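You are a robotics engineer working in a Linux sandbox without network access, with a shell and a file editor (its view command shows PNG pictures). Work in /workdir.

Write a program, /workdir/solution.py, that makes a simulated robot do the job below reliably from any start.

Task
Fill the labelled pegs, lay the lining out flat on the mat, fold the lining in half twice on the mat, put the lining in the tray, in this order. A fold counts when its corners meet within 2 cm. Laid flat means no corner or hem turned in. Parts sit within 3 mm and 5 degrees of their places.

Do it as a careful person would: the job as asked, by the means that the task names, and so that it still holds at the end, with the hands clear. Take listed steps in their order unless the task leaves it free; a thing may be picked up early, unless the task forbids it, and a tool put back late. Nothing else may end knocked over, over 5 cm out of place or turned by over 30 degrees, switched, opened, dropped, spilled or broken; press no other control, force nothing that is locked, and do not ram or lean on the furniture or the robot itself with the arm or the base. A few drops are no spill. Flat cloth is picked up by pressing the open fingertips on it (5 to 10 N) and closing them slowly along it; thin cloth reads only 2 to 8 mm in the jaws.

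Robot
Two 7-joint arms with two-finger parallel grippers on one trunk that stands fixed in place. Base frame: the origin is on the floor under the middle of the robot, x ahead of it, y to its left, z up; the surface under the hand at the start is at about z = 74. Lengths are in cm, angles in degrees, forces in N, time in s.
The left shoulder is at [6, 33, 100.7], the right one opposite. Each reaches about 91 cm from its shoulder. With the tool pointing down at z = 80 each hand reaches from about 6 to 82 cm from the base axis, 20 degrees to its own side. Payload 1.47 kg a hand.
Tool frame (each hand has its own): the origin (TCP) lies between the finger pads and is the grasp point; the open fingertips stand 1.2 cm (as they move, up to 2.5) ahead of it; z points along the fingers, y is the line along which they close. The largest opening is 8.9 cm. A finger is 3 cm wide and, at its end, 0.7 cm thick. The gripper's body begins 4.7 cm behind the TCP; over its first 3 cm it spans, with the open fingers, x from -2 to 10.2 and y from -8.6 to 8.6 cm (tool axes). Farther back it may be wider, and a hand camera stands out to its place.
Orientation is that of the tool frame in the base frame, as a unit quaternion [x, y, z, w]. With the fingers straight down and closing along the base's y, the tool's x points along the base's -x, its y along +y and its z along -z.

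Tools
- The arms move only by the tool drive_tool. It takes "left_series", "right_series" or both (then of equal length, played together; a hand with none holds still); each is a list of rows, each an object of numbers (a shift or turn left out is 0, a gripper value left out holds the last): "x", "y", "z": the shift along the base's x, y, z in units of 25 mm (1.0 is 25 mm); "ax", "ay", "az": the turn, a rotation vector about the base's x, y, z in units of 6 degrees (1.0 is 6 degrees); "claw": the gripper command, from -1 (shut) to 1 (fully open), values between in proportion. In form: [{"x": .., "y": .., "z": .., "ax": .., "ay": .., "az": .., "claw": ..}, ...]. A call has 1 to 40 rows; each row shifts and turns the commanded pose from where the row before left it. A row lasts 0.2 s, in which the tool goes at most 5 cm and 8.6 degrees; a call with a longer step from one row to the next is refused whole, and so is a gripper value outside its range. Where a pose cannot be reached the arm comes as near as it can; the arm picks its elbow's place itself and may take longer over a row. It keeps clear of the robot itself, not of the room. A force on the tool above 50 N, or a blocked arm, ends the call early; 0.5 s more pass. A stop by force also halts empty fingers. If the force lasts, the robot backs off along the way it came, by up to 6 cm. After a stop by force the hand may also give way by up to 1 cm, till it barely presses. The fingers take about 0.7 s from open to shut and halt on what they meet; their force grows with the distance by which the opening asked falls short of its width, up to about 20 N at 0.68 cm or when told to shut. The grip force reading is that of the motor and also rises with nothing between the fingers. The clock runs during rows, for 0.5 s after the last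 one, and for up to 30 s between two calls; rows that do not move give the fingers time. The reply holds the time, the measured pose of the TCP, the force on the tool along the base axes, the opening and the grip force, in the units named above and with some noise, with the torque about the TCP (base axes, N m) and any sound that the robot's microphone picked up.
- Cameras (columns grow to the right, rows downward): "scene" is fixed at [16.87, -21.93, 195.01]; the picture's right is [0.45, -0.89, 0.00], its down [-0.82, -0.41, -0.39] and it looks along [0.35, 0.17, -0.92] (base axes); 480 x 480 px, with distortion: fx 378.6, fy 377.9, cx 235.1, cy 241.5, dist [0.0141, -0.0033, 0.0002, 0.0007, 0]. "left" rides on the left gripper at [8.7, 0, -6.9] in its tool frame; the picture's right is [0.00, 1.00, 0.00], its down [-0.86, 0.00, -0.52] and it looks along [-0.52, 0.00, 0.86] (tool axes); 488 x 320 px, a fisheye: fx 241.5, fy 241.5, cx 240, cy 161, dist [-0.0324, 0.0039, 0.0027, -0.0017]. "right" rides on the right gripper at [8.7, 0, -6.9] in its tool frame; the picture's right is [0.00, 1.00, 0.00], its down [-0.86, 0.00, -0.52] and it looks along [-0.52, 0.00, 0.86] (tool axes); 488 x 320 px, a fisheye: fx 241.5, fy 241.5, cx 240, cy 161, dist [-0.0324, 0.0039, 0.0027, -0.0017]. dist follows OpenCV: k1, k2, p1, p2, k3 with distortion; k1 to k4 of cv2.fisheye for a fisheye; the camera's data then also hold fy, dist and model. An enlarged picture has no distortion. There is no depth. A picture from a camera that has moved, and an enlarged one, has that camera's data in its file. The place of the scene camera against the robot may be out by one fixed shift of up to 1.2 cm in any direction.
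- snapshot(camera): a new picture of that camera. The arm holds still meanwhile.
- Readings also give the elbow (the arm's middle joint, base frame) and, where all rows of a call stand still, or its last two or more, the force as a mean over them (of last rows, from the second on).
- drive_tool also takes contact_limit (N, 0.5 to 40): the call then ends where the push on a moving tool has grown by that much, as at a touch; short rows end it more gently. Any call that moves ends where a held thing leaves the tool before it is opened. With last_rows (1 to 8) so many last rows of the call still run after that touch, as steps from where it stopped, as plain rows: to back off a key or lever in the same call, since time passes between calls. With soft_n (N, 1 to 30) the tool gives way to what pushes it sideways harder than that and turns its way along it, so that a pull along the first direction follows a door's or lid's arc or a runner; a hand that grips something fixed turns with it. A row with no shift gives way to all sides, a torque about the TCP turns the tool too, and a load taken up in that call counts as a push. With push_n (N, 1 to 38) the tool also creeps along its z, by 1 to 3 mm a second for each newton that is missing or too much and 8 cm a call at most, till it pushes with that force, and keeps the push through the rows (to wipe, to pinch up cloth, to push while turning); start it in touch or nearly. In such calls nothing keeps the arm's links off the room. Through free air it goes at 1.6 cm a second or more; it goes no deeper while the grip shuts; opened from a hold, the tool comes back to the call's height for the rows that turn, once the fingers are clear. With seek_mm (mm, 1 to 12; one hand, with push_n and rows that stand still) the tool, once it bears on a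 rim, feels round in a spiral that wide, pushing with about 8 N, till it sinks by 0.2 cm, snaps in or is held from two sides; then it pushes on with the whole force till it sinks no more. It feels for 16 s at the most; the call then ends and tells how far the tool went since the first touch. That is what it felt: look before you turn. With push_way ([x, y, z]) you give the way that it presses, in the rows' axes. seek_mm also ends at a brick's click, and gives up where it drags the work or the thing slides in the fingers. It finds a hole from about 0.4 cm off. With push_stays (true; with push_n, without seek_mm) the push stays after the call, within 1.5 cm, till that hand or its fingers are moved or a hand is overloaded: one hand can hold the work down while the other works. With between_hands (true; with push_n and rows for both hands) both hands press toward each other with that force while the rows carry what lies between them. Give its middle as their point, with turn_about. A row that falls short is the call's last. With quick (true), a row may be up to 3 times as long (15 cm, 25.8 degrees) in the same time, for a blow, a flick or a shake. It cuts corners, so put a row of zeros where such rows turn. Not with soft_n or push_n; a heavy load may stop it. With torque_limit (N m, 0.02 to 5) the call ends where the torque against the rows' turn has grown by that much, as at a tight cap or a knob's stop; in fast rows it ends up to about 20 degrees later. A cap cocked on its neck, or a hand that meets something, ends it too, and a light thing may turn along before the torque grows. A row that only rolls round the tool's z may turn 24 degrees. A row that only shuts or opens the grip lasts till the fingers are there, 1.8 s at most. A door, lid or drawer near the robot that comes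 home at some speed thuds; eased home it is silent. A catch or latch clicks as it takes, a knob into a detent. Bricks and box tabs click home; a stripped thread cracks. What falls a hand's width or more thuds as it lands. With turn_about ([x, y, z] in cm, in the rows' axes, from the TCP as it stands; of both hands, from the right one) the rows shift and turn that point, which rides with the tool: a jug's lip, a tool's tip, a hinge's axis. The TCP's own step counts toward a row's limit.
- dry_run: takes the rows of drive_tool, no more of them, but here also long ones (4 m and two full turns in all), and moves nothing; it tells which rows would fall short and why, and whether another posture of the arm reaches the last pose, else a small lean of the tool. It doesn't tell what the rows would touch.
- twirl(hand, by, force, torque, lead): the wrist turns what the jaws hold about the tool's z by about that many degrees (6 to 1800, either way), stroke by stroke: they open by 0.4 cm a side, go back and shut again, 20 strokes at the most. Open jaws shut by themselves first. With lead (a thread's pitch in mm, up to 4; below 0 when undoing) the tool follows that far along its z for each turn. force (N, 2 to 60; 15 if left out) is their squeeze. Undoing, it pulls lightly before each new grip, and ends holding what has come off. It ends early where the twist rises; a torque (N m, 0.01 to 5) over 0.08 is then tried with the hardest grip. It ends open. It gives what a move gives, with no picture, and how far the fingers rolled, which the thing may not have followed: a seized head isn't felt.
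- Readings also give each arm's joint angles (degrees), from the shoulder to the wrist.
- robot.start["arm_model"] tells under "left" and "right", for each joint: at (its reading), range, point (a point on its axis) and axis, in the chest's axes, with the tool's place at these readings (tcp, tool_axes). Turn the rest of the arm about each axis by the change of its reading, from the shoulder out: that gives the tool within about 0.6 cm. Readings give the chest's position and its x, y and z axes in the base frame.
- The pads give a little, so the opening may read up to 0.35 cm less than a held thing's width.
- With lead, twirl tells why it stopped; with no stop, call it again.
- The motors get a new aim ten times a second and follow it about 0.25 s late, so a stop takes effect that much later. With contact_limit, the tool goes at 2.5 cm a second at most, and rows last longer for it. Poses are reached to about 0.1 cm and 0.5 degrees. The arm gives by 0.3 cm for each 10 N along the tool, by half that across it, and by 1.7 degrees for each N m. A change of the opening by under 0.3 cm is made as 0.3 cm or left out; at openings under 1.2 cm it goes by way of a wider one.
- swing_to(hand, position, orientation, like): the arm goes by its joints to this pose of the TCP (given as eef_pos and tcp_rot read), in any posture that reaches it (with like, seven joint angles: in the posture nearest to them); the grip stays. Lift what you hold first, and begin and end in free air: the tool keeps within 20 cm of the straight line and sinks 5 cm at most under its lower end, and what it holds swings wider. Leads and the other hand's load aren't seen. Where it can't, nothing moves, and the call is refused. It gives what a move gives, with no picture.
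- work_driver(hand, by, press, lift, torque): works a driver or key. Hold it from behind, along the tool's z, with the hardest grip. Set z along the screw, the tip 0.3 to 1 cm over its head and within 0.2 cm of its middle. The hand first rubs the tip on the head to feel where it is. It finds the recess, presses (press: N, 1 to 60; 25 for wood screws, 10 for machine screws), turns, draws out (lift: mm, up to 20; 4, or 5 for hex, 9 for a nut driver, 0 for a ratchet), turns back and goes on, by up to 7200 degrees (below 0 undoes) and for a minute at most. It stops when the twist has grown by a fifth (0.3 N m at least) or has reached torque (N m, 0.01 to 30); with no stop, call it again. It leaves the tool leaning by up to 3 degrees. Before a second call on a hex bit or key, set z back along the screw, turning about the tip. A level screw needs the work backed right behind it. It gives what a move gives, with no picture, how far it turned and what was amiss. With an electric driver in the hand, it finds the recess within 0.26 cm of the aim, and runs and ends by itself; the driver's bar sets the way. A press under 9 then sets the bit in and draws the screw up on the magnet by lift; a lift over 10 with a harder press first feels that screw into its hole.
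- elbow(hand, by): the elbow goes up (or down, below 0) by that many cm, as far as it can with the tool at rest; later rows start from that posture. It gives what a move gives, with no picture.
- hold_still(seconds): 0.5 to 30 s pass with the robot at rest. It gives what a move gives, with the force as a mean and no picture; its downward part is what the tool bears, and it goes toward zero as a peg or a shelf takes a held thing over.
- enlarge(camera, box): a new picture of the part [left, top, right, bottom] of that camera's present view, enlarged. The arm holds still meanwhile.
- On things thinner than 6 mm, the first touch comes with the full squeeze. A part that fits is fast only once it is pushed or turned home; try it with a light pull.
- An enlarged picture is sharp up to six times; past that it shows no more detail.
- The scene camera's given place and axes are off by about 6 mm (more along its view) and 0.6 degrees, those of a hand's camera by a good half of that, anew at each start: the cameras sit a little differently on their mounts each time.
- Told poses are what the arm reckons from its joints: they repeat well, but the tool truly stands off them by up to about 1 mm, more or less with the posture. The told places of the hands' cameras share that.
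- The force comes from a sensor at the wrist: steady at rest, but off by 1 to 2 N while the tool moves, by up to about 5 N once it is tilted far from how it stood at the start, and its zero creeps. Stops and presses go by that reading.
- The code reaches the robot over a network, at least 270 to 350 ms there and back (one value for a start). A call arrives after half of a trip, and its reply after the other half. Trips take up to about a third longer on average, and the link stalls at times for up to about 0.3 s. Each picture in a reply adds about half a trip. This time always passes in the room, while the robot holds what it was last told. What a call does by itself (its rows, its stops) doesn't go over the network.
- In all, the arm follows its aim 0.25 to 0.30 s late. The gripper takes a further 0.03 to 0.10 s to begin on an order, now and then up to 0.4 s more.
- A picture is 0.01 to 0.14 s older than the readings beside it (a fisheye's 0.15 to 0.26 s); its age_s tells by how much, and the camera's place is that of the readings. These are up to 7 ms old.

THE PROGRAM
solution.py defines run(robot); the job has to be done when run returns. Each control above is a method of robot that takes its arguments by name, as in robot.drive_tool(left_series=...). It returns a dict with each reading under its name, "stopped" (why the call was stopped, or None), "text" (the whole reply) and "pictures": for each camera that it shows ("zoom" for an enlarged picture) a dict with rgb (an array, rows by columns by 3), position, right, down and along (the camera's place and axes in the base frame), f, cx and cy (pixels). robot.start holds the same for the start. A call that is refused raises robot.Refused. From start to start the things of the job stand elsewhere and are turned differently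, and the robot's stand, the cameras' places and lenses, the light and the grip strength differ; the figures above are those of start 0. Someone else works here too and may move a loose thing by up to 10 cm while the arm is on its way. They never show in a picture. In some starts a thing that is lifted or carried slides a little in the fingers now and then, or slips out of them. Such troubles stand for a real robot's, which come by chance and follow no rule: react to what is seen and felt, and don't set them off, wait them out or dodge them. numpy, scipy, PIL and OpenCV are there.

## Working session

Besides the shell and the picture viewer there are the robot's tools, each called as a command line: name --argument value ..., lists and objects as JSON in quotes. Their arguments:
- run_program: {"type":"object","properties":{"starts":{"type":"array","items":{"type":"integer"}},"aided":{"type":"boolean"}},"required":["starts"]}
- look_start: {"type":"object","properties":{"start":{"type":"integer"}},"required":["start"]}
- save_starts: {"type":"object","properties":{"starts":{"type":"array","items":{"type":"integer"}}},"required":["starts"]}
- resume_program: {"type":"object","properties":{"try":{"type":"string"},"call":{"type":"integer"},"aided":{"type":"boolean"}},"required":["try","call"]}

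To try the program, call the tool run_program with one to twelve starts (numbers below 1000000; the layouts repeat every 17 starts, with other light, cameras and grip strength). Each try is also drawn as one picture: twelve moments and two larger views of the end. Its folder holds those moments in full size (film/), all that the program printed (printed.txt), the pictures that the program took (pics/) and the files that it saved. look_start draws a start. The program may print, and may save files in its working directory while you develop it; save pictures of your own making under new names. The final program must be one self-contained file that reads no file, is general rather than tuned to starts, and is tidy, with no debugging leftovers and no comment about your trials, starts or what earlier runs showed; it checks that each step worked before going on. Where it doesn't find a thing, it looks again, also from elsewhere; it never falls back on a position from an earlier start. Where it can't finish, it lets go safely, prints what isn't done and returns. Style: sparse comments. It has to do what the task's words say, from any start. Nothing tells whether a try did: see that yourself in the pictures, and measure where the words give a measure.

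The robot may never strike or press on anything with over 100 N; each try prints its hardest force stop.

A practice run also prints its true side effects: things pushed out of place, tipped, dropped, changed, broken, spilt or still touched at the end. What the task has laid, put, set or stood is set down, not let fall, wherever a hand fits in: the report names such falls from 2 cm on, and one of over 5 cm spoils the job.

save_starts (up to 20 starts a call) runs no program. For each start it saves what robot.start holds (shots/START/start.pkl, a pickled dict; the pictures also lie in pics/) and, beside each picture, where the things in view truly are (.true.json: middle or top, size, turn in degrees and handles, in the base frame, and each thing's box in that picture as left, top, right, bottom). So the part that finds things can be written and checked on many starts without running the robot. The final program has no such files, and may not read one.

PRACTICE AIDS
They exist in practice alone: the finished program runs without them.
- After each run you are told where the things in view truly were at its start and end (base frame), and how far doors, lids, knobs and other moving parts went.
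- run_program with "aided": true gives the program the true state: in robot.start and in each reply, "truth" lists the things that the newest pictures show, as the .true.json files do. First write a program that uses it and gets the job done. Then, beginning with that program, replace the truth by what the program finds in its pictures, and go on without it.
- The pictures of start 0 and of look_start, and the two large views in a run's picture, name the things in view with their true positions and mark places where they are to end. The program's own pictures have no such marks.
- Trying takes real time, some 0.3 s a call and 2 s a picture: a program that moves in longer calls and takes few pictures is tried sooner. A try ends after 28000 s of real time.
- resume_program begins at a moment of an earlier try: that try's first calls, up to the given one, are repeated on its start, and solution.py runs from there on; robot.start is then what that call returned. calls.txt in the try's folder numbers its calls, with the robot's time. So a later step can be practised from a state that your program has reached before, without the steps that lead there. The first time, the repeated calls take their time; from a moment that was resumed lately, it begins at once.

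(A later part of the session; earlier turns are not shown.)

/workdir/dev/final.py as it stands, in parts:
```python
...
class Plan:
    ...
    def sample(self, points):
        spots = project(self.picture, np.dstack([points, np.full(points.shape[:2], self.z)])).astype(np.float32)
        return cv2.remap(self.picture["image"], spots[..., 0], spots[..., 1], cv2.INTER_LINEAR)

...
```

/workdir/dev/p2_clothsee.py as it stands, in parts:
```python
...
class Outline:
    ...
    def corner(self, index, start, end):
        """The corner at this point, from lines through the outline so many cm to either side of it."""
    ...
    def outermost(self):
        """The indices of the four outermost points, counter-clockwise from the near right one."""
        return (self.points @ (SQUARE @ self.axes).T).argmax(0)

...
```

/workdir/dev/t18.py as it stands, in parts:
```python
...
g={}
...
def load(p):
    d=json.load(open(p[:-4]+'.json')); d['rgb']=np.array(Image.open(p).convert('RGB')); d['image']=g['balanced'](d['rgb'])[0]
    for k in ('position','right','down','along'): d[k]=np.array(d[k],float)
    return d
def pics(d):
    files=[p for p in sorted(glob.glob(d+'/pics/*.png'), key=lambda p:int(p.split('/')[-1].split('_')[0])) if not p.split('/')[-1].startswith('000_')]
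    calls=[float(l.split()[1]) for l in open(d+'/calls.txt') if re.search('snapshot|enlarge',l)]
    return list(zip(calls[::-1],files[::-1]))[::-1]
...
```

```bash
cd /workdir; cat dev/p3_partsee.py
```

```text
# ---------------------------------------------------------------- seeing the parts, the pegs and the board

DECK, PEG_TOP, PEG_RING = TABLE + 2.8, TABLE + 5.0, 1.3
FAR_LIMIT = 58.5
PARTS = {"black": dict(name="roll of webbing", radius=2.8, height=2.5, core=0.875),
         "teal": dict(name="roll of binding", radius=2.6, height=2.0, core=0.875),
         "red": dict(name="spool of thread", radius=1.7, height=5.0, core=1.7)}


class Plan:
    """A picture redrawn as seen from straight above, on one level, with its colours sorted."""

    def __init__(self, picture, middle, half, z, cell=0.1, light=135):
        self.picture, self.z, self.cell = picture, z, cell
        ticks = np.arange(-half, half + cell / 2, cell)
        self.grid = np.stack(np.meshgrid(middle[0] + ticks, middle[1] + ticks, indexing="ij"), -1)
        image = self.sample(self.grid)
        hue, sat, val = hsv_of(image)
        self.masks = dict(white=image.min(-1) > light,
                          red=((hue > 330) | (hue < 10)) & (sat > 0.42) & (val > 0.15),
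                          teal=(hue > 170) & (hue < 205) & (sat > 0.42),
                          black=(sat < 0.3) & (val > 0.02) & (val < 0.4),
                          green=(hue > 120) & (hue < 175) & (sat > 0.18),
                          blue=(hue > 208) & (hue < 250) & (sat > 0.28),
                          wood=(hue > 12) & (hue < 42) & (sat > 0.18) & (sat < 0.56) & (val > 0.36))
        self.near = self.grid[..., 0] < FAR_LIMIT

    def sample(self, points):
        spots = project(self.picture, np.dstack([points, np.full(points.shape[:2], self.z)])).astype(np.float32)
        return cv2.remap(self.picture["image"], spots[..., 0], spots[..., 1], cv2.INTER_LINEAR)

    def share(self, colour, inner, outer):
        """For each place, how much of a ring round it has this colour."""
        ticks = np.arange(-round(outer / self.cell), round(outer / self.cell) + 1) * self.cell
        radius = np.hypot(*np.meshgrid(ticks, ticks))
        ring = ((radius >= inner) & (radius <= outer)).astype(np.float32)
        return cv2.filter2D(self.masks[colour].astype(np.float32), -1, ring / ring.sum(),
                            borderType=cv2.BORDER_CONSTANT)

    def best(self, score, least):
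        score = score * self.near
        return self.grid[np.unravel_index(score.argmax(), score.shape)] if score.max() > least else None

    def circle(self, middle, radius):
        """The middle of the bright circle's outer edge, found from a guess."""
        ways = heading(np.arange(0, 360, 6)).T
        for span in (0.4, 0.25):
            radii = radius + np.linspace(-span, span, 41)
            light = self.sample(middle + ways[:, None] * radii[None, :, None]).min(-1)
            fall = -ndimage.gaussian_filter1d(light, 2.5, axis=1, order=1)
            clear = fall.max(1) > 0.5 * np.percentile(fall.max(1), 75)
            edge = (middle + ways * radii[fall.argmax(1), None])[clear]
            if len(edge) < 12:
                break
            fit = optimize.least_squares(lambda c: np.linalg.norm(edge - c[:2], axis=1) - c[2], [*middle, radius],
                                         loss="cauchy", f_scale=0.03).x
            middle, radius = fit[:2], fit[2]
        return middle

    def blobs(self, colour, least):
        """The points of each patch of this colour that covers so many square cm, the largest first."""
        mask = ndimage.binary_opening(self.masks[colour] & self.near, iterations=max(1, round(0.3 / self.cell)))
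        labels, _ = ndimage.label(mask)
        counts = np.bincount(labels[mask], minlength=2)
        return [self.grid[labels == k] for k in np.argsort(-counts) if counts[k] * self.cell ** 2 > least]


def box_round(points):
    """Middle, direction of the long side, and the two sides of the smallest box round these points."""
    middle, sides, angle = cv2.minAreaRect(points.astype(np.float32))
    return np.array(middle), angle + (90.0 if sides[0] < sides[1] else 0.0), max(sides), min(sides)


def find_top(picture, colour, near, half, top, light=135):
    """The middle of an upright part's top face, which is taken to be at this height."""
    plan = Plan(picture, near, half + 3, top, light=light)
    score = 1 - plan.share("white", 0, 0.3)
    if colour == "red":
        score *= plan.share("white", 0.75, 1.45) * (1 - plan.share("white", 2.1, 2.7))
    else:
        score *= np.minimum(plan.share("white", 0.55, 0.85) * 1.6, 1) * plan.share(colour, 1.2, 2.1)
    middle = plan.best(score, 0.7 if colour == "red" else 0.4)
    return None if middle is None else plan.circle(middle, PARTS[colour]["core"])


def find_part(picture, colour, near, half, floor):
    """A part's place and, for a spool on its side, the direction of its axis."""
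    middle = find_top(picture, colour, near, half, floor + PARTS[colour]["height"])
    if middle is not None:
        return dict(xy=middle, axis=None)
    thread = Plan(picture, near, half + 3, floor + 2.1).blobs("red", 8) if colour == "red" else []
    return dict(xy=thread[0].mean(0), axis=box_round(thread[0])[1]) if thread else None


def find_peg(picture, colour, near, half):
    """The foot of the empty peg on the disc of this colour."""
    plan = Plan(picture, near, half + 2.5, DECK)
    score = plan.share(colour, 0.5, 1.0) * plan.share("blue", 1.5, 2.3) ** 2
    middle = plan.best(score, 0.25)
    return None if middle is None else plan.circle(middle, PEG_RING)


def under(picture):
    return on_level(picture, np.array([243.0, 110.0]), TABLE)[:2]


class Tray:
    """The tray and its empty pegs in one picture. Its own x runs from its middle towards the pegs."""

    def __init__(self, picture):
        patches = Plan(picture, under(picture), 32, DECK, 0.2).blobs("blue", 10)
        boxes = [box_round(np.vstack(patches[:count + 1])) for count in range(len(patches))]
        boxes = [box for box in boxes if abs(box[2] - 30) < 2.5 and abs(box[3] - 25) < 2.5]
        if not boxes:
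            raise Failed("the tray is not in view")
        self.middle, yaw = boxes[0][:2]
        self.yaw = wrap(yaw, 180)
        self.axes = np.array([heading(self.yaw), heading(self.yaw + 90)])
        self.well = self.place(-3.8, 0)
        self.pegs = {}
        for colour, size in PARTS.items():
            xy = find_top(picture, colour, self.place(11.3, 0), 10, DECK + size["height"])
            if xy is None or min(length(xy - self.place(11.3, y)) for y in (-8.25, 0, 8.25)) > 0.9:
                self.pegs[colour] = find_peg(picture, colour, self.place(11.3, 0), 10)

    def place(self, x, y):
        return self.middle + np.array([x, y]) @ self.axes

    def level(self, points):
        """The height of what lies under these points."""
        x, y = np.moveaxis((points - self.middle) @ self.axes.T, -1, 0)
        on_deck = (abs(x) < 15.2) & (abs(y) < 12.7) & ((abs(x + 3.8) > 10.4) | (abs(y) > 11.8))
        return np.where(on_deck, DECK, TABLE + 0.6)
```

```bash
cd /workdir; cat dev/p6_fold.py dev/p7_run.py
```

```text
# ---------------------------------------------------------------- folding the lining

LANE, RIM, OVERHANG, BITE = 45.0, 2.0, 2.6, 2.0
WITHIN_REACH = -14.0
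ASIDE = pose([38, -62], 104, -60)


def find_edge(arms, home):
    """The y of the table's left edge, which lies a rim's width beyond the mat."""
    found = []
    for turned in (False, True):
        picture = look_down(arms, "left", np.array([LANE, home[1] + 49]), 100, turned)
        plan = Plan(picture, picture["position"][:2], 16, TABLE, 0.1)
        green = ndimage.binary_opening(plan.masks["green"], iterations=3)
        found.append(np.median(np.where(green, plan.grid[..., 1], -np.inf).max(1)[100:220]))
    log('edge', found)
    return np.mean(found) + RIM


def both_views(arms, hand, xy, z):
    """The outline in two opposite views, whose mean cancels the camera's errors."""
    untwist(arms)
    return [see(arms, hand, xy, z, turned) for turned in (False, True)]


def corners_in(views):
    return np.mean([outline.points[outline.outermost()] for outline in views], axis=0)


def measure(arms, hand, xy, z=112):
    return corners_in(both_views(arms, hand, xy, z))


def fold_first(arms, home):
    """Pinch a crest along the middle, let both halves hang and draw them up over the table's edge."""
    corners = measure(arms, "right", home)
    log('flat', str(corners).replace('\n', ''), sides_of(corners)); truth(arms, 'FLAT')
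    right, left = corners[:2].mean(0), corners[2:].mean(0)
    way = unit(left - right)
    arms.holding = dict.fromkeys(HANDS, 0)
    pinch(arms, {"left": pose(left - 3 * way, TOUCH, bearing(way) + 180),
                 "right": pose(right + 3 * way, TOUCH, bearing(way) - 180)})
    gap, free = length(arms.at("left")[:2] - arms.at("right")[:2]), TABLE + 0.7 + SHORT / 2

    def stop(x, z, lean=0.0):
        return {hand: pose(home + [x, SIDE[hand] * gap / 2], z, 90 + 180 * SIDE[hand], [-lean, 0]) for hand in HANDS}

    off_table = BRINK - 2.4 - home[0]
    bear(arms, {hand: raised(arms.at(hand), 8) for hand in HANDS}, stop(-12.5, free + 2), step=2.5)
    bear(arms, stop(off_table, free + 2, 15), step=1.5)
    bear(arms, stop(off_table, free - 3.5, 15), step=1.5)
    rep(arms, 'over edge')
    bear(arms, stop(-12, free - 5, 15), stop(-0.5, free - 7, 18), stop(7, TABLE + 6, 35), stop(9.5, TABLE + 3.9, 35),
         step=2)
    arms.grip(dict.fromkeys(HANDS, 3))
    arms.holding.clear()
    arms.go(stop(12, TABLE + 8, 35), stop(9.5, TABLE + 14), step=2)
    truth(arms, 'FOLD1')


def slide(arms, *stops):
    """Press on the folded lining with the open left hand and slide it through these places and yaws."""
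    drag(arms, *({"left": pose(xy, TOUCH, yaw)} for xy, yaw in stops), width=7, push=5)


def long_way(corners):
    return unit(corners[2:].mean(0) - corners[:2].mean(0))


def roll_flat(arms, end, way):
    """Draw a fold that stands too thick back from the table's edge and roll it flat; return its new place."""
    slide(arms, (end - 9 * way, 180), (end - 16 * way, 180))
    slide(arms, (end - 8 * way, 270), (end - 11 * way, 270))
    truth(arms, 'ROLLED')
    return end - 10 * way


def take_end(arms, corners, edge, size, layers, offset=0.0):
    """Slide the folded lining until its left end overhangs the table's edge and take that end by its faces.

    Returns a function that gives the hand's stop for a run towards the other end, a height and a lean.
    """
    def stop(run, z, lean, aside=0.0):
        return {"left": tips_at(end - (BITE + run) * way + (offset + aside) * left_of(way), TABLE + z, way, lean)}

    end, way = corners[2:].mean(0), long_way(corners)
    for _ in range(5):
        start = end - (OVERHANG + 6.5) * way
        slide(arms, (start, bearing(way) + 90), ([LANE, min(start[1] + 6, edge - 6.5)], 180), ([LANE, edge - 6.5], 180))
        corners = measure(arms, "left", [LANE, edge + OVERHANG - size + 4], 106)
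        way = long_way(corners)
        end = corners[:2].mean(0) + size * way
        log('piece', str(corners).replace('\n', ''), sides_of(corners), 'end', end); truth(arms, 'SLIDE')
        if abs(end[1] - edge - OVERHANG) > 0.7 or abs(bearing(way) - 90) > 4:
            continue
        arms.go(stop(-5, 10, -30), stop(-5, 0, -75), widths={"left": 4.4})
        arms.go(stop(-2.5, -0.4, -75), stop(0, -0.1, -75), step=0.6, contact_limit=4)
        arms.grip({"left": 0}, 4)
        rep(arms, 'faces', ['left'])
        thickness = arms.width("left")
        if 0.1 * layers < thickness < 1:
            arms.holding = {"left": 0}
            return stop
        arms.grip({"left": 4.4})
        arms.go(stop(-5, 0, -75), stop(-5, 10, -30))
        if thickness >= 1:
            end = roll_flat(arms, end, way)
    raise Failed("the end of the folded lining cannot be taken")


def check_piece(views, size, loose=()):
    """Layers that do not meet make the folded lining wider or longer, or blunt at its loose corners."""
    corners = corners_in(views)
    excess = sides_of(corners) - [SHORT / 2, size, SHORT / 2, size]
    blunt = [np.mean([outline.corner(outline.outermost()[k], 2.6, 7)["blunt"] for outline in views]) for k in loose]
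    log('CHECK', excess, np.round(blunt, 2).tolist(), [round(np.mean([o.corner(o.outermost()[k], 2.6, 7)["blunt"] for o in views]), 2) for k in range(4)])
    if abs(excess).max() > 2.8 or max(blunt, default=0) > 0.85:
        raise Failed("the corners of the folded lining do not meet")
    return corners


def check_strip(views):
    """Where the two halves do not lie on each other, the strip's width is not half the lining's."""
    widths = np.mean([outline.spans(0) * LONG / outline.spans(1).mean() for outline in views], axis=0)
    log('WIDTHS', np.round(widths, 2).tolist())
    if abs(widths - SHORT / 2 - 0.15).max() > 0.65:
        raise Failed("the first fold is not in the middle")
    return check_piece(views, LONG, [0, 3])


def fold_second(arms, home, edge):
    """Carry the strip's left end over onto its right end, held nearer to the loose corners, which would droop."""
    stop = take_end(arms, check_strip(both_views(arms, "left", home + [0, 6], 108)), edge, LONG, 2, 1.8)
    half = LONG / 2 - BITE + 0.1
    bear(arms, stop(1, 4, -55), stop(half / 2, half / 2 + 1.5, -25), stop(half, half - 0.5, 0), step=2)
    rep(arms, 'upright', ['left'])
    bear(arms, stop(1.5 * half, half / 2 + 1.5, 25), stop(2 * half - 1.8, 4.5, 42, 0.15), step=2)
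    bear(arms, stop(2 * half, 1.5, 45, 0.15), step=1)
    rep(arms, 'down', ['left'])
    arms.grip({"left": 1.6})
    arms.holding.clear()
    arms.go(stop(2 * half + 3.5, 3.5, 45, 0.15), stop(2 * half + 3.5, 12, 20), step=1.5)
    truth(arms, 'FOLD2')


# ---------------------------------------------------------------- putting the lining in the tray

def push_tray(arms, goal):
    """Push the tray sideways to this place with the open right hand."""
    for _ in range(7):
        tray = find_tray(arms)
        log('tray at', tray.middle, round(tray.yaw, 1), 'goal', goal, [(t['middle'], t.get('turn')) for t in arms.reading.get('truth', []) if t['name'] == 'tray' and 'middle' in t])
        if abs(tray.middle[1] - goal[1]) < 1.5:
            return tray
        side = np.sign(goal[1] - tray.middle[1])
        start, end, clear = (pose(middle + [2.7, -side * (14 + gap)], TABLE + 2.2, -180 - 90 * side)
                             for middle, gap in ((tray.middle, 2.5), (goal, 0), (goal, 1.5)))
        arms.move("right", raised(start, 14), raised(start, 4), width=FULL_OPEN)
        arms.move("right", start, step=0.5, contact_limit=4)
        if arms.is_at("right", start):
            arms.move("right", end, clear, step=0.5, contact_limit=30)
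        rep(arms, 'pushed', ['right'])
        arms.lift(["right"], 14)
    raise Failed("the tray does not slide")


def lay_in_well(arms, at_edge, tray):
    """Let the lining hang by its second fold, draw its loose end over the tray's wall and lay it in the well."""
    def stop(y, z, lean):
        return {"left": tips_at(tray.place(-3.9, y), TABLE + z, tray.axes[1], lean)}

    free = LONG / 2 - BITE
    bear(arms, at_edge(1, 4, -55), at_edge(5, 13, -25), {**at_edge(13, free + 3, 0), "right": ASIDE}, step=2)
    rep(arms, 'hung', ['left'])
    bear(arms, stop(20, free + 7, 0), stop(-17.5, free + 7, -25), stop(-17.5, free + 1.4, -20), step=2.5)
    rep(arms, 'outside', ['left'])
    bear(arms, stop(-9, free + 0.6, -20), stop(-5, free - 1.6, -20), stop(0, free - 6, -22), step=1.5)
    rep(arms, 'trailing', ['left'])
    bear(arms, stop(5.3, 6, -35), stop(8.2, 2, -35), step=1.2)
    rep(arms, 'laid', ['left'])
    arms.grip({"left": 2})
    arms.holding.clear()
    arms.go(stop(9.9, 5.5, -35), stop(11, 14, -10), step=1.5)
    truth(arms, 'LAID')


def put_in_tray(arms, home, edge, place):
    """Bring the tray within the left hand's reach, lay the lining in it and push it back to its place."""
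    corners = check_piece(both_views(arms, "left", [LANE, edge - 27], 100), LONG / 2, [0])
    try:
        tray = push_tray(arms, np.array([place[0] - 1.5, WITHIN_REACH]))
        lay_in_well(arms, take_end(arms, corners, edge, LONG / 2, 4), tray)
    finally:
        put_down(arms, home)
        tray = push_tray(arms, place)
    views = both_views(arms, "right", tray.well, 100)
    truth(arms, 'TRAY'); log('in well', str((corners_in(views) - tray.well) @ tray.axes.T).replace('\n', ''))
    if (abs((check_piece(views, LONG / 2) - tray.well) @ tray.axes.T) > [11.2, 12.5]).any():
        raise Failed("the lining is not in the tray")


# ---------------------------------------------------------------- the job

def stow_lining(arms, home, place, to_do):
    """Lay the lining flat, fold it twice and put it in the tray; where a step fails, begin anew."""
    steps = list(to_do)
    for tries_left in reversed(range(5)):
        to_do[:] = steps
        lay_flat(arms, home)
        to_do.pop(0)
        try:
            edge = find_edge(arms, home)
            fold_first(arms, home)
            fold_second(arms, home, edge)
            to_do.pop(0)
            put_in_tray(arms, home, edge, place)
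            to_do.pop(0)
            return
        except Failed as trouble:
            log('ANEW', trouble)
            if not tries_left:
                raise
            put_down(arms, home)


def run(robot):
    arms = Arms(robot)
    to_do = ["fill the pegs", "lay the lining flat", "fold it twice", "put it in the tray"]
    try:
        place = fill_pegs(arms).middle
        home = np.array([40.0, place[1] + 36.5])
        to_do.pop(0)
        board, rim = find_board(arms), home[1] + 51.5
        try:
            move_board(arms, (np.array([min(board[0][0], 29.5), max(board[0][1], home[1] + 30)]), 90), rim)
            log('CLOTH', arms.reading['time_s'])
            stow_lining(arms, home, place, to_do)
        finally:
            put_down(arms, home)
            to_do.append("put the board back")
            move_board(arms, board, rim)
            to_do.pop()
        if find_tray(arms).pegs:
            to_do.append("fill the pegs")
    except Failed as trouble:
        log('FAILED', trouble)
        print("Stopped:", trouble)
        let_go(arms)
    arms.go(REST)
    if to_do:
        print("Not done:", "; ".join(to_do))
```

```bash
cd /workdir; ls runs/087_start126 runs/087_start126/pics | tail -40; cat runs/087_start126/printed.txt; tail -60 runs/087_start126/calls.txt | cut -c1-170
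```

```text
263_left.json
263_left.png
270_left.json
270_left.png
272_left.json
272_left.png
283_left.json
283_left.png
285_left.json
285_left.png
287_right.json
287_right.png
295_right.json
295_right.png
297_right.json
297_right.png
305_left.json
305_left.png
307_left.json
307_left.png
314_left.json
314_left.png
316_left.json
316_left.png
331_right.json
331_right.png
333_right.json
333_right.png
341_right.json
341_right.png
344_right.json
344_right.png
346_right.json
346_right.png
349_left.json
349_left.png
360_left.json
360_left.png
362_right.json
362_right.png
253 634.3 s drive_tool
254 636.2 s drive_tool
255 642.9 s drive_tool
256 644.6 s drive_tool
257 650.0 s drive_tool
258 650.3 s snapshot
259 655.9 s drive_tool
260 656.2 s snapshot
261 658.7 s drive_tool
262 660.6 s drive_tool
263 663.8 s drive_tool
264 665.5 s drive_tool
265 670.8 s drive_tool
266 671.2 s snapshot
267 676.8 s drive_tool
268 677.1 s snapshot
269 681.0 s drive_tool
270 684.0 s drive_tool
271 686.6 s drive_tool
272 692.0 s drive_tool
273 699.0 s drive_tool
274 702.9 s drive_tool
275 706.2 s drive_tool
276 707.7 s drive_tool
277 710.4 s drive_tool
278 711.5 s drive_tool
279 716.2 s drive_tool
280 718.1 s swing_to
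281 719.9 s drive_tool
282 720.2 s snapshot
283 721.9 s drive_tool
284 722.3 s snapshot
285 726.3 s drive_tool
286 728.8 s drive_tool
287 737.7 s drive_tool
288 743.6 s drive_tool
289 745.3 s drive_tool
290 748.2 s drive_tool
291 748.5 s snapshot
292 757.7 s drive_tool
293 759.4 s drive_tool
294 759.8 s snapshot
295 765.5 s drive_tool
296 765.8 s snapshot
297 767.2 s drive_tool
298 772.5 s drive_tool
299 772.9 s snapshot
300 776.5 s drive_tool
301 778.2 s drive_tool
302 780.7 s drive_tool
303 783.2 s drive_tool
304 785.1 s drive_tool
305 786.4 s drive_tool
306 789.6 s drive_tool
307 792.8 s swing_to
308 794.6 s drive_tool
309 795.1 s snapshot
310 796.4 s drive_tool
311 796.7 s snapshot
312 798.2 s drive_tool
```

```bash
cd /workdir; cat dev/p1_core.py dev/p2_clothsee.py; cat dev/t18.py; cat dev/mont2.py; cat dev/build.sh; ls dev/e5*.py dev/e47.py; cat dev/e47.py dev/e54.py
```

```text
"""Fill the tray's pegs, lay the lining flat, fold it twice and put it in the tray.

Lengths are in cm and angles in degrees, in the base frame. A hand's pose is
[x, y, z, yaw, lean x, lean y]: the lean is the way in which the fingers tilt from straight down.
"""
import cv2
import numpy as np
from scipy import ndimage, optimize
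from scipy.spatial.transform import Rotation

HANDS = ("left", "right")
OTHER = {"left": "right", "right": "left"}
SIDE = {"left": 1.0, "right": -1.0}
SHOULDER = {"left": np.array([6.0, 33.0, 100.7]), "right": np.array([6.0, -33.0, 100.7])}
DOWN = np.diag([-1.0, 1.0, -1.0])
FULL_OPEN = 8.9
TABLE = 74.0


class Failed(Exception):
    """A step that could not be done."""


def heading(angle):
    return np.array([np.cos(np.radians(angle)), np.sin(np.radians(angle))])


def bearing(v):
    return float(np.degrees(np.arctan2(v[1], v[0])))


def wrap(angle, period=360.0):
    return (angle + period / 2) % period - period / 2


def length(v):
    return float(np.linalg.norm(v))


def unit(v):
    return np.asarray(v, float) / max(length(v), 1e-9)


def left_of(v):
    return np.array([-v[1], v[0]])


def pose(xy, z, yaw=0.0, lean=(0.0, 0.0)):
    return np.array([xy[0], xy[1], z, yaw, lean[0], lean[1]], float)


def raised(p, dz):
    return p + [0, 0, dz, 0, 0, 0]


def axes_of(p):
    tilt = Rotation.from_rotvec([p[5], -p[4], 0.0], degrees=True)
    return (tilt * Rotation.from_euler("z", p[3], degrees=True)).as_matrix() @ DOWN


def middle_yaw(hand, xy):
    """The yaw at which the wrist's last joint is in the middle of its range."""
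    return bearing(np.asarray(xy)[:2] - SHOULDER[hand][:2]) + 180.0 * SIDE[hand]


def yaw_choices(hand, xy, yaw, period=180.0, span=170.0):
    mid = middle_yaw(hand, xy)
    base = mid + wrap(yaw - mid, period)
    return [base + k * period for k in range(-4, 5) if abs(base + k * period - mid) <= span]


def spare_reach(hand, p):
    """By how much the arm could stretch farther at this pose."""
    along = axes_of(p)[:, 2]
    v = p[:3] - 24.7 * along - SHOULDER[hand]
    axial = float(v @ along)
    return 64.6 - float(np.hypot(axial, length(v - axial * along) - 7.6))


def reaches(hand, p, spare=1.0):
    wrist = p[:3] - 24.7 * axes_of(p)[:, 2] - SHOULDER[hand]
    return spare_reach(hand, p) > spare and length(wrist) > 16.5


def gap_to_line(points, start, end):
    share = np.clip((points - start) @ (end - start) / max(length(end - start) ** 2, 1e-9), 0, 1)
    return np.linalg.norm(points - start - np.multiply.outer(share, end - start), axis=-1)


def claw_of(width):
    return float(np.clip(2 * width / FULL_OPEN - 1, -1, 1))


class Arms:
    """The robot's two arms, moved by poses."""

    def __init__(self, robot):
        self.robot = robot
        self.reading = robot.start
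        self.holding = {}  # for each hand on a corner, its yaw less the way in which that corner opens
        self.blocked = []  # grasps on the way to which the fingers met something
        self.squint = 0.0  # how far to the side the right camera sees what is between the fingers

    def call(self, name, **args):
        try:
            reply = getattr(self.robot, name)(**args)
        except self.robot.Refused as refusal:
            raise Failed(f"the robot refused {name}: {refusal}") from None
        if "left_eef_pos" in reply:
            self.reading = reply
        return reply

    def at(self, hand):
        place = np.array(self.reading[hand + "_eef_pos"], float)
        axes = Rotation.from_quat(self.reading[hand + "_tcp_rot"]).as_matrix()
        along = axes[:, 2]
        lean = unit(along[:2]) * np.degrees(np.arctan2(length(along[:2]), -along[2]))
        level = Rotation.from_rotvec([-lean[1], lean[0], 0.0], degrees=True).as_matrix() @ axes @ DOWN
        guess = middle_yaw(hand, place) + SIDE[hand] * self.reading[hand + "_joint angles"][6]
        return pose(place, place[2], guess + wrap(bearing(level[:, 0]) - guess), lean)

    def width(self, hand):
        return float(self.reading[hand + "_grip_width"])

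    def rows(self, stops, step=4.5, turn=8.0, widths=None):
        """Rows that take the hands through these stops, each a dict of hand and pose."""
        now = {hand: self.at(hand) for stop in stops for hand in stop}
        series = {hand: [] for hand in now}
        for stop in stops:
            spans = {hand: stop.get(hand, now[hand]) - now[hand] for hand in now}
            count = max(max(length(d[:3]) / step, length(d[3:]) / turn) for d in spans.values())
            count = max(1, int(np.ceil(count)))
            for hand, span in spans.items():
                for _ in range(count):
                    after = now[hand] + span / count
                    spin = Rotation.from_matrix(axes_of(after) @ axes_of(now[hand]).T).as_rotvec(degrees=True)
                    values = np.r_[span[:3] / count / 2.5, spin / 6.0]
                    series[hand].append(dict(zip(("x", "y", "z", "ax", "ay", "az"), map(float, values))))
                    now[hand] = after
        for hand, width in (widths or {}).items():
            series[hand][0]["claw"] = claw_of(width)
        return series

    def play(self, series, **options):
        count = len(next(iter(series.values())))
        for first in range(0, count, 40):
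            part = {hand + "_series": rows[first:first + 40] for hand, rows in series.items()}
            reply = self.call("drive_tool", **part, **options)
            if reply["stopped"]:
                break
        return reply

    def go(self, *stops, step=4.5, turn=8.0, widths=None, **options):
        return self.play(self.rows(stops, step, turn, widths), **options)

    def move(self, hand, *poses, width=None, **options):
        return self.go(*({hand: p} for p in poses), widths=None if width is None else {hand: width}, **options)

    def grip(self, widths, count=1, **options):
        """Take the jaws to these widths, evenly over so many rows."""
        series = {hand: [{"claw": claw_of(w)} for w in np.linspace(self.width(hand), width, count + 1)[1:]] + [{}]
                  for hand, width in widths.items()}
        return self.play(series, **options)

    def snap(self, camera, box=None):
        if box is None:
            picture = dict(self.call("snapshot", camera=camera)["pictures"][camera])
        else:
            picture = dict(self.call("enlarge", camera=camera, box=box)["pictures"]["zoom"])
        picture["image"] = balanced(picture["rgb"])[0]
        return picture

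    def lift(self, hands, by, **options):
        return self.go({hand: raised(self.at(hand), by) for hand in hands}, **options)

    def is_at(self, hand, p):
        return length(self.at(hand)[:3] - p[:3]) < 0.6 and length(self.at(hand)[3:] - p[3:]) < 4


# ---------------------------------------------------------------- pictures

def frame_of(picture):
    return np.array([picture["right"], picture["down"], picture["along"]], float)


def project(picture, points):
    """Pixels of points in the base frame."""
    local = (np.asarray(points, float) - picture["position"]) @ frame_of(picture).T
    radius = np.maximum(np.hypot(local[..., 0], local[..., 1]), 1e-9)
    if picture.get("model") == "fisheye":
        angle = np.minimum(np.arctan2(radius, local[..., 2]), 1.5)
        scale = angle * np.polyval(np.r_[picture["dist"][::-1], 1.0], angle ** 2) / radius
    else:
        scale = 1.0 / np.maximum(local[..., 2], 1e-3)
    return local[..., :2] * scale[..., None] * [picture["f"], picture.get("fy", picture["f"])] + [
        picture["cx"], picture["cy"]]


def rays(picture, pixels):
    """Unit directions in the base frame through these pixels."""
    flat = (np.asarray(pixels, float) - [picture["cx"], picture["cy"]]) / [
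        picture["f"], picture.get("fy", picture["f"])]
    radius = np.maximum(np.linalg.norm(flat, axis=-1, keepdims=True), 1e-9)
    angle = np.arctan(radius)
    if picture.get("model") == "fisheye":
        angle = radius
        for _ in range(8):
            angle = radius / np.polyval(np.r_[picture["dist"][::-1], 1.0], angle ** 2)
    return np.concatenate([flat / radius * np.sin(angle), np.cos(angle)], -1) @ frame_of(picture)


def on_level(picture, pixels, z):
    way = rays(picture, pixels)
    return picture["position"] + way * (z - picture["position"][2]) / np.minimum(way[..., 2:], -1e-3)


MAT_COLOUR = np.array([72.0, 105.0, 91.0])


def balanced(rgb, gain=None):
    """The picture with each channel scaled so that the green mat has its usual colour, and that scale."""
    image = rgb.astype(np.float32)
    if gain is None:
        hsv = cv2.cvtColor(image / 255, cv2.COLOR_RGB2HSV)
        mat = (hsv[..., 0] > 85) & (hsv[..., 0] < 200) & (hsv[..., 1] > 0.15) & (hsv[..., 2] > 0.15)
        gain = MAT_COLOUR / np.median(image[mat], axis=0) if mat.mean() > 0.02 else np.ones(3)
    return image * np.asarray(gain, np.float32), gain


def hsv_of(image):
    return cv2.cvtColor(np.maximum(image, 0).astype(np.float32) / 255, cv2.COLOR_RGB2HSV).transpose(2, 0, 1)


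# ---------------------------------------------------------------- seeing the lining

SPACING = 0.2
SQUARE = np.array([[-1, -1], [1, -1], [1, 1], [-1, 1]])


def clear_of_gripper(picture):
    """The part of a hand camera's picture that the open gripper and the lens's rim leave free."""
    rows, cols = np.mgrid[:picture["rgb"].shape[0], :picture["rgb"].shape[1]]
    if picture.get("model") != "fisheye":
        return rows >= 0
    inside = (np.hypot(cols - 243.5, rows - 160) < 236) & (rows > 0)
    return inside & ((rows < 192) | ((abs(cols - 243.5) < 72) & (rows < 290)))


def lining_mask(image):
    hue, sat, val = hsv_of(cv2.GaussianBlur(image, (0, 0), 0.7))
    yellow = (hue > 36) & (hue < 75) & (val > 0.05)
    sure = cv2.morphologyEx((yellow & (sat > 0.56) & (val > 0.16)).astype(np.uint8), cv2.MORPH_OPEN, np.ones((3, 3)))
    likely = yellow & (sat > 0.30) & ((hue > 41) | (sat > 0.5))
    labels, _ = ndimage.label(likely)
    counts = np.bincount(labels[sure > 0], minlength=2)
    counts[0] = 0
    if counts.max() < 40:
        return np.zeros(image.shape[:2], bool)
    mask = cv2.morphologyEx((labels == counts.argmax()).astype(np.uint8), cv2.MORPH_CLOSE, np.ones((3, 3)))
    return ndimage.binary_fill_holes(mask)


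def resampled(ring):
    ring = np.vstack([ring, ring[:1]])
    run = np.r_[0, np.cumsum(np.linalg.norm(np.diff(ring, axis=0), axis=1))]
    marks = np.arange(0, run[-1], SPACING)
    return np.stack([np.interp(marks, run, ring[:, k]) for k in (0, 1)], 1)


class Outline:
    """The lining's outline in one picture, on the level of the table, counter-clockwise."""

    def __init__(self, picture):
        self.picture = picture
        self.mask = lining_mask(picture["image"])
        if not self.mask.any():
            raise Failed("the lining is not in view")
        fine = cv2.resize(cv2.GaussianBlur(self.mask.astype(np.float32), (0, 0), 0.6), None, fx=3, fy=3) > 0.5
        ring = max(cv2.findContours(fine.astype(np.uint8), cv2.RETR_EXTERNAL, cv2.CHAIN_APPROX_NONE)[0], key=len)
        self.pixels = ndimage.gaussian_filter1d((ring[:, 0] - 1) / 3.0, 1.5, axis=0, mode="wrap")
        points = np.clip(on_level(picture, self.pixels, TABLE + 0.2)[:, :2], -150, 200)
        if cv2.contourArea(points.astype(np.float32), oriented=True) < 0:
            points = points[::-1]
        self.points = resampled(points)
        free = ndimage.binary_erosion(clear_of_gripper(picture), iterations=2)
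        spots = self.pixel_of(self.points)
        self.seen = free[spots[:, 1], spots[:, 0]]
        moments = cv2.moments(self.points.astype(np.float32))
        self.area = moments["m00"]
        self.middle = np.array([moments["m10"], moments["m01"]]) / max(self.area, 1e-6)
        self.axes = heading(wrap(box_round(self.points)[1], 90) + np.array([0, 90])).T

    def pixel_of(self, points):
        spots = project(self.picture, np.c_[points, np.full(len(points), TABLE + 0.2)])
        return np.clip(np.round(spots), 0, np.array(self.mask.shape[::-1]) - 1).astype(int)

    def depth(self, xy):
        """How far inside the outline this place lies."""
        return cv2.pointPolygonTest(self.points.astype(np.float32), (float(xy[0]), float(xy[1])), True)

    def stretch(self, index, start, end):
        """The outline's points from so many cm after this point to so many."""
        steps = np.arange(round(start / SPACING), round(end / SPACING) + 1)
        return self.points[(index + steps) % len(self.points)]

    def corners(self):
        """Pointed places: dicts of tip, inward direction, opening angle and how crooked their sides are."""
        shift = round(2.0 / SPACING)
        ahead = np.roll(self.points, -shift, 0) - self.points
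        behind = self.points - np.roll(self.points, shift, 0)
        turn = np.degrees(np.arctan2(behind[:, 0] * ahead[:, 1] - behind[:, 1] * ahead[:, 0], (ahead * behind).sum(1)))
        peaks = (turn == ndimage.maximum_filter1d(turn, 2 * shift + 1, mode="wrap")) & (turn > 28) & self.seen
        return [self.corner(index, 0.8, 3.5) for index in np.flatnonzero(peaks)]

    def corner(self, index, start, end):
        """The corner at this point, from lines through the outline so many cm to either side of it."""
        tip, lines, crooked = self.points[index], [], 0.0
        for part in (self.stretch(index, start, end), self.stretch(index, -end, -start)):
            mean = part.mean(0)
            way = np.linalg.svd(part - mean, full_matrices=False)[2][0]
            lines.append((mean, way if way @ (mean - tip) > 0 else -way))
            crooked = max(crooked, float(np.std((part - mean) @ left_of(way))))
        (a, u), (b, v) = lines
        meet = a + u * np.linalg.lstsq(np.c_[u, -v], b - a, rcond=None)[0][0]
        return dict(tip=meet if length(meet - tip) < 0.6 else tip, inward=unit(u + v), sides=(u, v),
                    crooked=crooked, angle=float(np.degrees(np.arccos(np.clip(u @ v, -1, 1)))),
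                    blunt=np.linalg.norm(self.points - meet, axis=1).min(),
                    runs=(self.straight(index, 1, a, u), self.straight(index, -1, b, v)))

    def relief(self, tip, radius):
        """How dark the deepest shadow on the lining round this place is, and how sharp its sharpest inner edge."""
        plan = Plan(self.picture, tip, 7, TABLE + 0.2)
        outline = np.round((self.points - plan.grid[0, 0])[:, ::-1] / plan.cell).astype(np.int32)
        inside = cv2.fillPoly(np.zeros(plan.grid.shape[:2], np.uint8), [outline], 1)
        depth = ndimage.distance_transform_edt(inside, plan.cell)
        zone = np.linalg.norm(plan.grid - tip, axis=-1) < radius
        if not (zone & (depth > 0.45)).any():
            return 0.0, 0.0
        light = np.log(np.maximum(plan.sample(plan.grid)[..., 0], 5))
        shadow = np.median(light[depth > 0.45]) - ndimage.gaussian_filter(light, 0.8)[zone & (depth > 0.35)].min()
        return shadow, ndimage.gaussian_gradient_magnitude(light, 0.8)[zone & (depth > 0.45)].max() / plan.cell

    def outermost(self):
        """The indices of the four outermost points, counter-clockwise from the near right one."""
        return (self.points @ (SQUARE @ self.axes).T).argmax(0)

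    def spans(self, axis):
        """The size along this axis of the outline's box, near both ends of the other axis and in its middle."""
        along, across = ((self.points - self.middle) @ self.axes[[axis, 1 - axis]].T).T
        return np.array([np.ptp(along[abs(across - mark) < 0.6]) for mark in (across.min() + 3, 0, across.max() - 3)])

    def straight(self, index, sense, point, way):
        """For how many cm the outline follows this line."""
        part = self.stretch(index, 0, 12) if sense > 0 else self.stretch(index, -12, 0)[::-1]
        off = abs((part - point) @ left_of(way))[4:] > 0.3 + 0.02 * np.arange(len(part) - 4) * SPACING
        return (4 + (off.argmax() if off.any() else len(off))) * SPACING
import sys,re,glob,json,numpy as np
from PIL import Image
g={}
exec(''.join(open('/workdir/dev/'+f).read() for f in ('p1_core.py','p2_clothsee.py','p3_partsee.py','p4_pegs.py','p5_spread.py','p6_fold.py')),g)
g['log']=lambda *a:None
np.set_printoptions(precision=1,suppress=True,linewidth=200)
def load(p):
    d=json.load(open(p[:-4]+'.json')); d['rgb']=np.array(Image.open(p).convert('RGB')); d['image']=g['balanced'](d['rgb'])[0]
    for k in ('position','right','down','along'): d[k]=np.array(d[k],float)
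    return d
def pics(d):
    files=[p for p in sorted(glob.glob(d+'/pics/*.png'), key=lambda p:int(p.split('/')[-1].split('_')[0])) if not p.split('/')[-1].startswith('000_')]
    calls=[float(l.split()[1]) for l in open(d+'/calls.txt') if re.search('snapshot|enlarge',l)]
    return list(zip(calls[::-1],files[::-1]))[::-1]
if __name__=='__main__':
  tag=sys.argv[1]
  for d in sorted(glob.glob('runs/07[2346]_start*')):
    P=pics(d)
    for m in re.finditer(r'^'+tag+r' t (\S+) gaps (\[[^]]*\])',open(d+'/log.txt').read(),re.M):
        t=float(m[1]); gaps=json.loads(m[2])
        try: V=[g['Outline'](load(p)) for tt,p in P if tt>t+0.2 and tt<t+30][:2]
        except Exception as e: print(d,'ERR',e); continue
        if len(V)<2: continue
        C=g['corners_in'](V); size=39.6 if tag=='FOLD1' else 19.8
        b=np.array([[o.corner(i,2.6,7)['blunt'] for i in o.outermost()] for o in V])
        gap=max(sorted(gaps)[:2]) if tag=='FOLD1' else max(gaps)
        print(d[5:].replace('_start','/'),gap,'ex',g['sides_of'](C)-[16.2,size,16.2,size],'blunt',b.mean(0))
import sys,cv2,numpy as np
out,cols,W=sys.argv[1],int(sys.argv[2]),int(sys.argv[3]); H=int(W*0.72)
ims=[]
for f in sys.argv[4:]:
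    im=cv2.imread(f)
    if im.shape[:2]==(320,488): im=im[:250,70:418]
    k=min(W/im.shape[1],H/im.shape[0]); im=cv2.resize(im,None,fx=k,fy=k,interpolation=cv2.INTER_AREA)
    c=np.zeros((H,W,3),np.uint8); c[:im.shape[0],:im.shape[1]]=im[:H,:W]
    cv2.putText(c,f.split('start')[-1].split('/')[0]+':'+f.split('/')[-1][:-4],(2,12),0,0.4,(255,255,255),1); ims.append(c)
while len(ims)%cols: ims.append(ims[0]*0)
cv2.imwrite(out,np.vstack([np.hstack(ims[i:i+cols]) for i in range(0,len(ims),cols)]))
#!/bin/bash
cd /workdir/dev; cat p1_core.py p2_clothsee.py p3_partsee.py p4_pegs.py p5_spread.py p6_fold.py p7_run.py dbg.py "$@" > ../solution.py; python3 -m py_compile ../solution.py
dev/e47.py
dev/e5.py
dev/e50.py
dev/e51.py
dev/e52.py
dev/e53.py
dev/e54.py
class _Late(Exception): pass
_survey = survey
def survey(arms, home):
    if arms.reading['time_s'] > 1500: raise _Late()
    return _survey(arms, home)
_run = run
def run(robot):
    try:
        _run(robot)
    except _Late:
        print('LATE')
    except Exception:
        import traceback; log(traceback.format_exc()); print(traceback.format_exc()[-600:])
    print(round(_t.time()-_T0))
class _Late(Exception): pass
_survey = survey
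def survey(arms, home):
    if arms.reading['time_s'] > 841 + 650: raise _Late()
    return _survey(arms, home)
def run(robot):
    arms = Arms(robot)
    try:
        stow_lining(arms, np.array([40, 4.5]), np.array([41.5, -32]), list('abc'))
    except Exception:
        import traceback; log(traceback.format_exc())
```

```bash
cd /workdir; cat > /tmp/l126.py <<'E'
import sys; sys.path.insert(0,'dev'); sys.argv=['x']
from t18 import *
d='runs/087_start126'
P=pics(d)
for t,p in P[-24:]:
    try:
        o=g['Outline'](load(p)); c=o.points[o.outermost()]
        print(t,p.split('/')[-1],g['sides_of'](c),[round(float(o.corner(i,2.6,7)['blunt']),2) for i in o.outermost()], str(c).replace('\n',''))
    except Exception as e: print(t,p,e)
E
python3 /tmp/l126.py; ls runs/087_start126 runs/087_start126/film; tail -50 runs/087_start126/calls.txt | tail -5
```

```text
450.8 240_left.png [34.5 30.7 33.1 40.4] [1.59, 0.23, 0.39, 1.2] [[ 25.2 -27. ] [ 58.2 -16.9] [ 57.6  13.8] [ 24.5  13.4]]
456.8 243_right.png [32.2 39.2 32.1 38.7] [0.67, 0.3, 0.22, 0.41] [[ 24.2 -25.5] [ 56.4 -25.5] [ 56.3  13.7] [ 24.2  13.2]]
462.9 245_right.png [32.1 39.1 32.1 38.9] [0.49, 0.39, 0.26, 0.93] [[ 24.6 -24.5] [ 56.7 -24.2] [ 56.5  14.9] [ 24.4  14.4]]
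508.7 261_left.png [16.5 40.4 16.5 40.2] [0.53, 0.29, 0.14, 0.46] [[ 33.  -25.9] [ 49.5 -26.2] [ 49.5  14.2] [ 33.   14.2]]
515.6 263_left.png [16.7 40.6 16.6 40.5] [0.68, 0.28, 0.2, 0.49] [[ 34.3 -26.2] [ 51.  -26.5] [ 50.9  14.1] [ 34.4  14.2]]
536.4 270_left.png [16.6 39.8 15.8 39.3] [0.21, 0.24, 0.85, 0.83] [[35.8  8.7] [52.3  8.1] [52.5 47.8] [36.6 47.9]]
542.8 272_left.png [16.7 39.2 15.9 38.7] [0.56, 0.24, 0.68, 0.77] [[37.   8.7] [53.6  8.2] [53.9 47.4] [38.  47.4]]
576.6 283_left.png [16.3 20.6 17.3 20.5] [0.29, 0.69, 0.49, 0.22] [[35.6  7.7] [51.9  7.3] [53.  27.8] [35.7 28.3]]
582.7 285_left.png [16.3 20.8 17.1 20.5] [0.32, 0.55, 0.48, 0.31] [[36.7  7.7] [53.   7.2] [54.1 28. ] [37.  28.3]]
588.5 287_right.png [15.5 12.2 16.2 11.6] [0.55, 0.5, 0.07, 1.35] [[36.2  7.1] [51.7  6.7] [52.1 18.8] [35.9 18.7]]
624.3 295_right.png [15.4 12.2 16.  12. ] [0.4, 0.78, 0.08, 1.84] [[36.2  6.9] [51.7  6.8] [52.2 19. ] [36.2 19. ]]
626.4 297_right.png [15.8 20.6 16.2 20.7] [0.35, 0.64, 0.61, 0.49] [[36.3  6.9] [52.1  7. ] [52.4 27.6] [36.2 27.6]]
650.3 305_left.png [16.3 20.6 17.2 20.3] [0.34, 0.56, 0.51, 0.34] [[36.4 28.1] [52.7 28.1] [53.1 48.7] [35.9 48.4]]
656.2 307_left.png [16.2 20.6 16.9 20.4] [0.12, 0.55, 0.56, 0.36] [[37.7 28.1] [53.9 28.2] [54.3 48.8] [37.4 48.5]]
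671.2 314_left.png [16.3 20.2 17.  20.3] [0.29, 0.65, 0.54, 0.39] [[36.2 28.7] [52.5 28.6] [53.1 48.8] [36.1 49. ]]
677.1 316_left.png [16.7 19.9 17.  19.8] [0.38, 0.59, 0.53, 0.34] [[37.4 28.7] [54.  29. ] [54.1 48.9] [37.1 48.6]]
720.2 331_right.png [15.7 18.9 16.  19.6] [0.3, 0.02, 0.14, 0.27] [[ 29.2 -24.7] [ 44.9 -23.8] [ 43.9  -4.9] [ 27.9  -5.1]]
722.3 333_right.png [15.7 18.5 16.2 19.7] [0.34, 0.1, 0.18, 0.33] [[ 29.3 -24.8] [ 45.  -23.8] [ 44.3  -5.4] [ 28.1  -5.2]]
748.5 341_right.png [16.  18.7 16.3 19.3] [0.37, 0.15, 0.4, 0.23] [[ 30.  -52.9] [ 46.  -51.8] [ 45.  -33.1] [ 28.8 -33.7]]
759.8 344_right.png [15.9 18.7 16.  19.5] [0.39, 0.08, 0.3, 0.17] [[ 30.3 -52.9] [ 46.2 -51.6] [ 45.  -32.9] [ 29.  -33.5]]
765.8 346_right.png [15.7 18.5 16.3 19.6] [0.37, 0.12, 0.2, 0.16] [[ 30.8 -52. ] [ 46.4 -50.6] [ 45.5 -32.1] [ 29.2 -32.5]]
772.9 runs/087_start126/pics/349_left.png the lining is not in view
795.1 runs/087_start126/pics/360_left.png the lining is not in view
796.7 362_right.png [15.9 18.7 16.3 19.3] [0.41, 0.17, 0.31, 0.21] [[ 30.2 -53. ] [ 46.  -51.7] [ 45.  -33. ] [ 28.7 -33.8]]
runs/087_start126:
calls.txt
film
film.png
pics
printed.txt
solution.py

runs/087_start126/film:
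00_0s.png
01_39s.png
02_66s.png
03_102s.png
04_128s.png
05_183s.png
06_236s.png
07_343s.png
08_430s.png
09_597s.png
10_699s.png
11_798s.png
308 794.6 s drive_tool
309 795.1 s snapshot
310 796.4 s drive_tool
311 796.7 s snapshot
312 798.2 s drive_tool
```

```bash
cd /workdir; cat > /tmp/plan.py <<'E'
import sys; sys.path.insert(0,'dev'); A=sys.argv[1:]; sys.argv=['x']
from t18 import *
import cv2
out=A[0]; ims=[]
for p in A[1:]:
    pic=load(p); o=g['Outline'](pic)
    pl=g['Plan'](pic,o.middle,13,74.6,0.06)
    im=np.clip(pl.sample(pl.grid)*1.15,0,255).astype(np.uint8)[::-1,::-1,::-1].copy()
    cv2.putText(im,p.split('start')[-1].replace('/pics/',':'),(2,12),0,0.45,(255,255,255),1); ims.append(im)
while len(ims)%4: ims.append(ims[0]*0)
cv2.imwrite(out,np.vstack([np.hstack(ims[i:i+4]) for i in range(0,len(ims),4)]))
E
D=runs/087_start126/pics; python3 /tmp/plan.py /tmp/m126.png $D/283_left.png $D/285_left.png $D/305_left.png $D/307_left.png $D/314_left.png $D/316_left.png $D/344_right.png $D/346_right.png
```

```text
(no output)
```

View /tmp/m126.png

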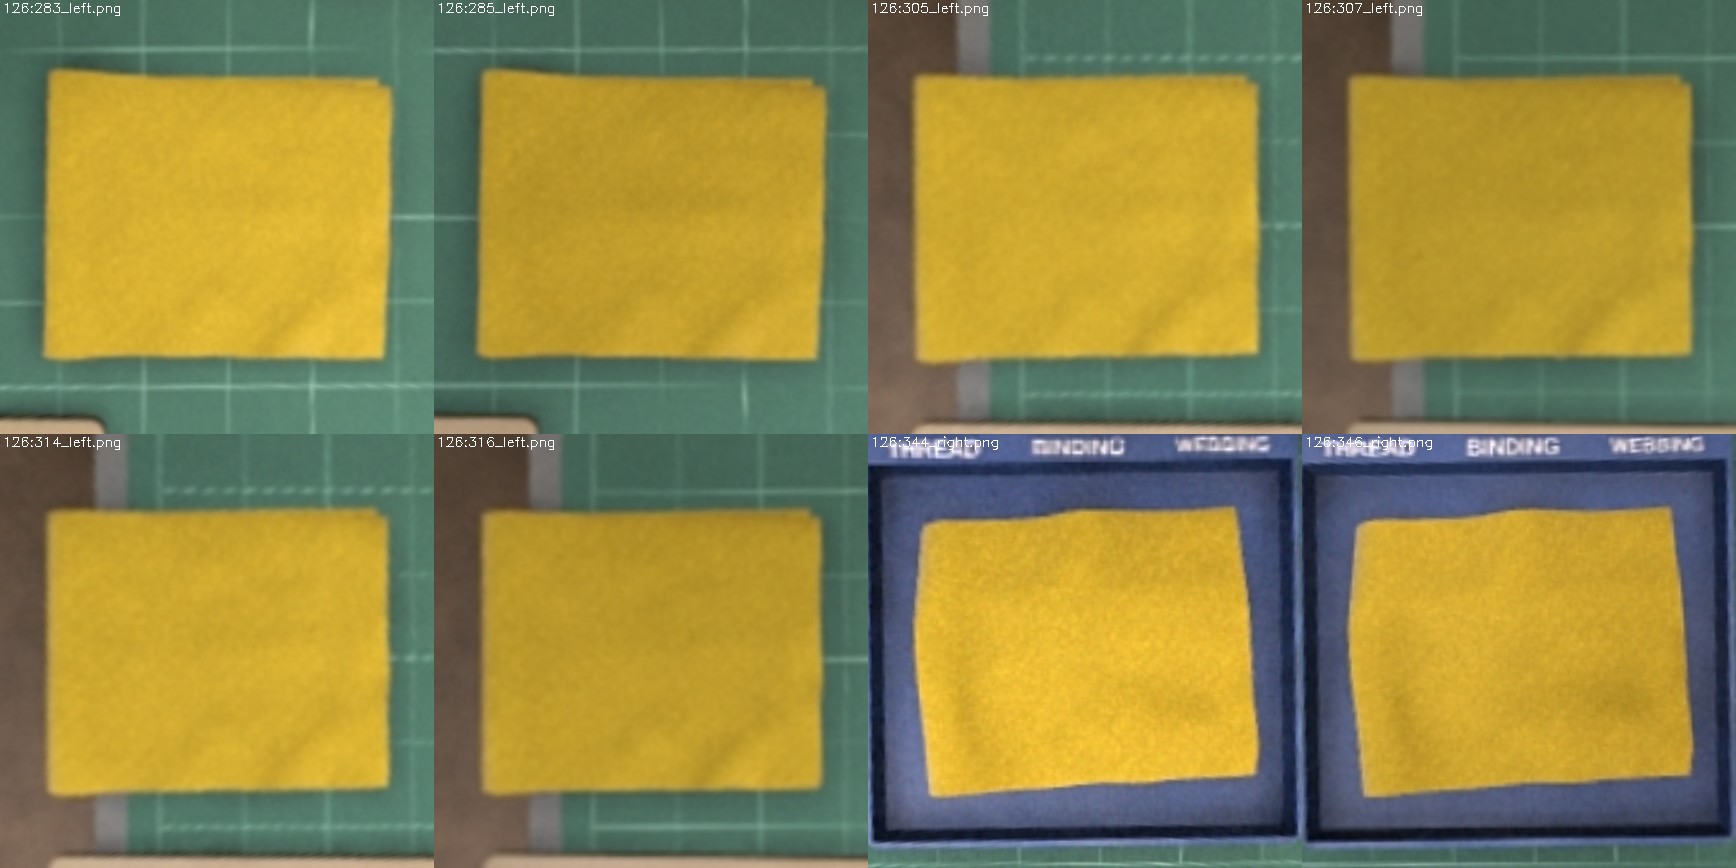

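```bash
cd /workdir; sed -i 's/o.middle,13,74.6,0.06/o.middle,HALF,74.3,HALF\/215/; s/^out=A\[0\]/HALF=float(A.pop(0)); out=A[0]/' /tmp/plan.py; D=runs/087_start126/pics; python3 /tmp/plan.py 22 /tmp/m126.png $D/243_right.png $D/245_right.png $D/261_left.png $D/263_left.png $D/270_left.png $D/272_left.png $D/283_left.png $D/285_left.png; ls $D | tail -70 | head -34 | grep png | tr '\n' ' '
```

```text
216_right.png 217_zoom.png 219_right.png 222_right.png 224_right.png 226_right.png 229_left.png 232_left.png 234_left.png 236_left.png 238_left.png 240_left.png 243_right.png 245_right.png 261_left.png 263_left.png 270_left.png 
```

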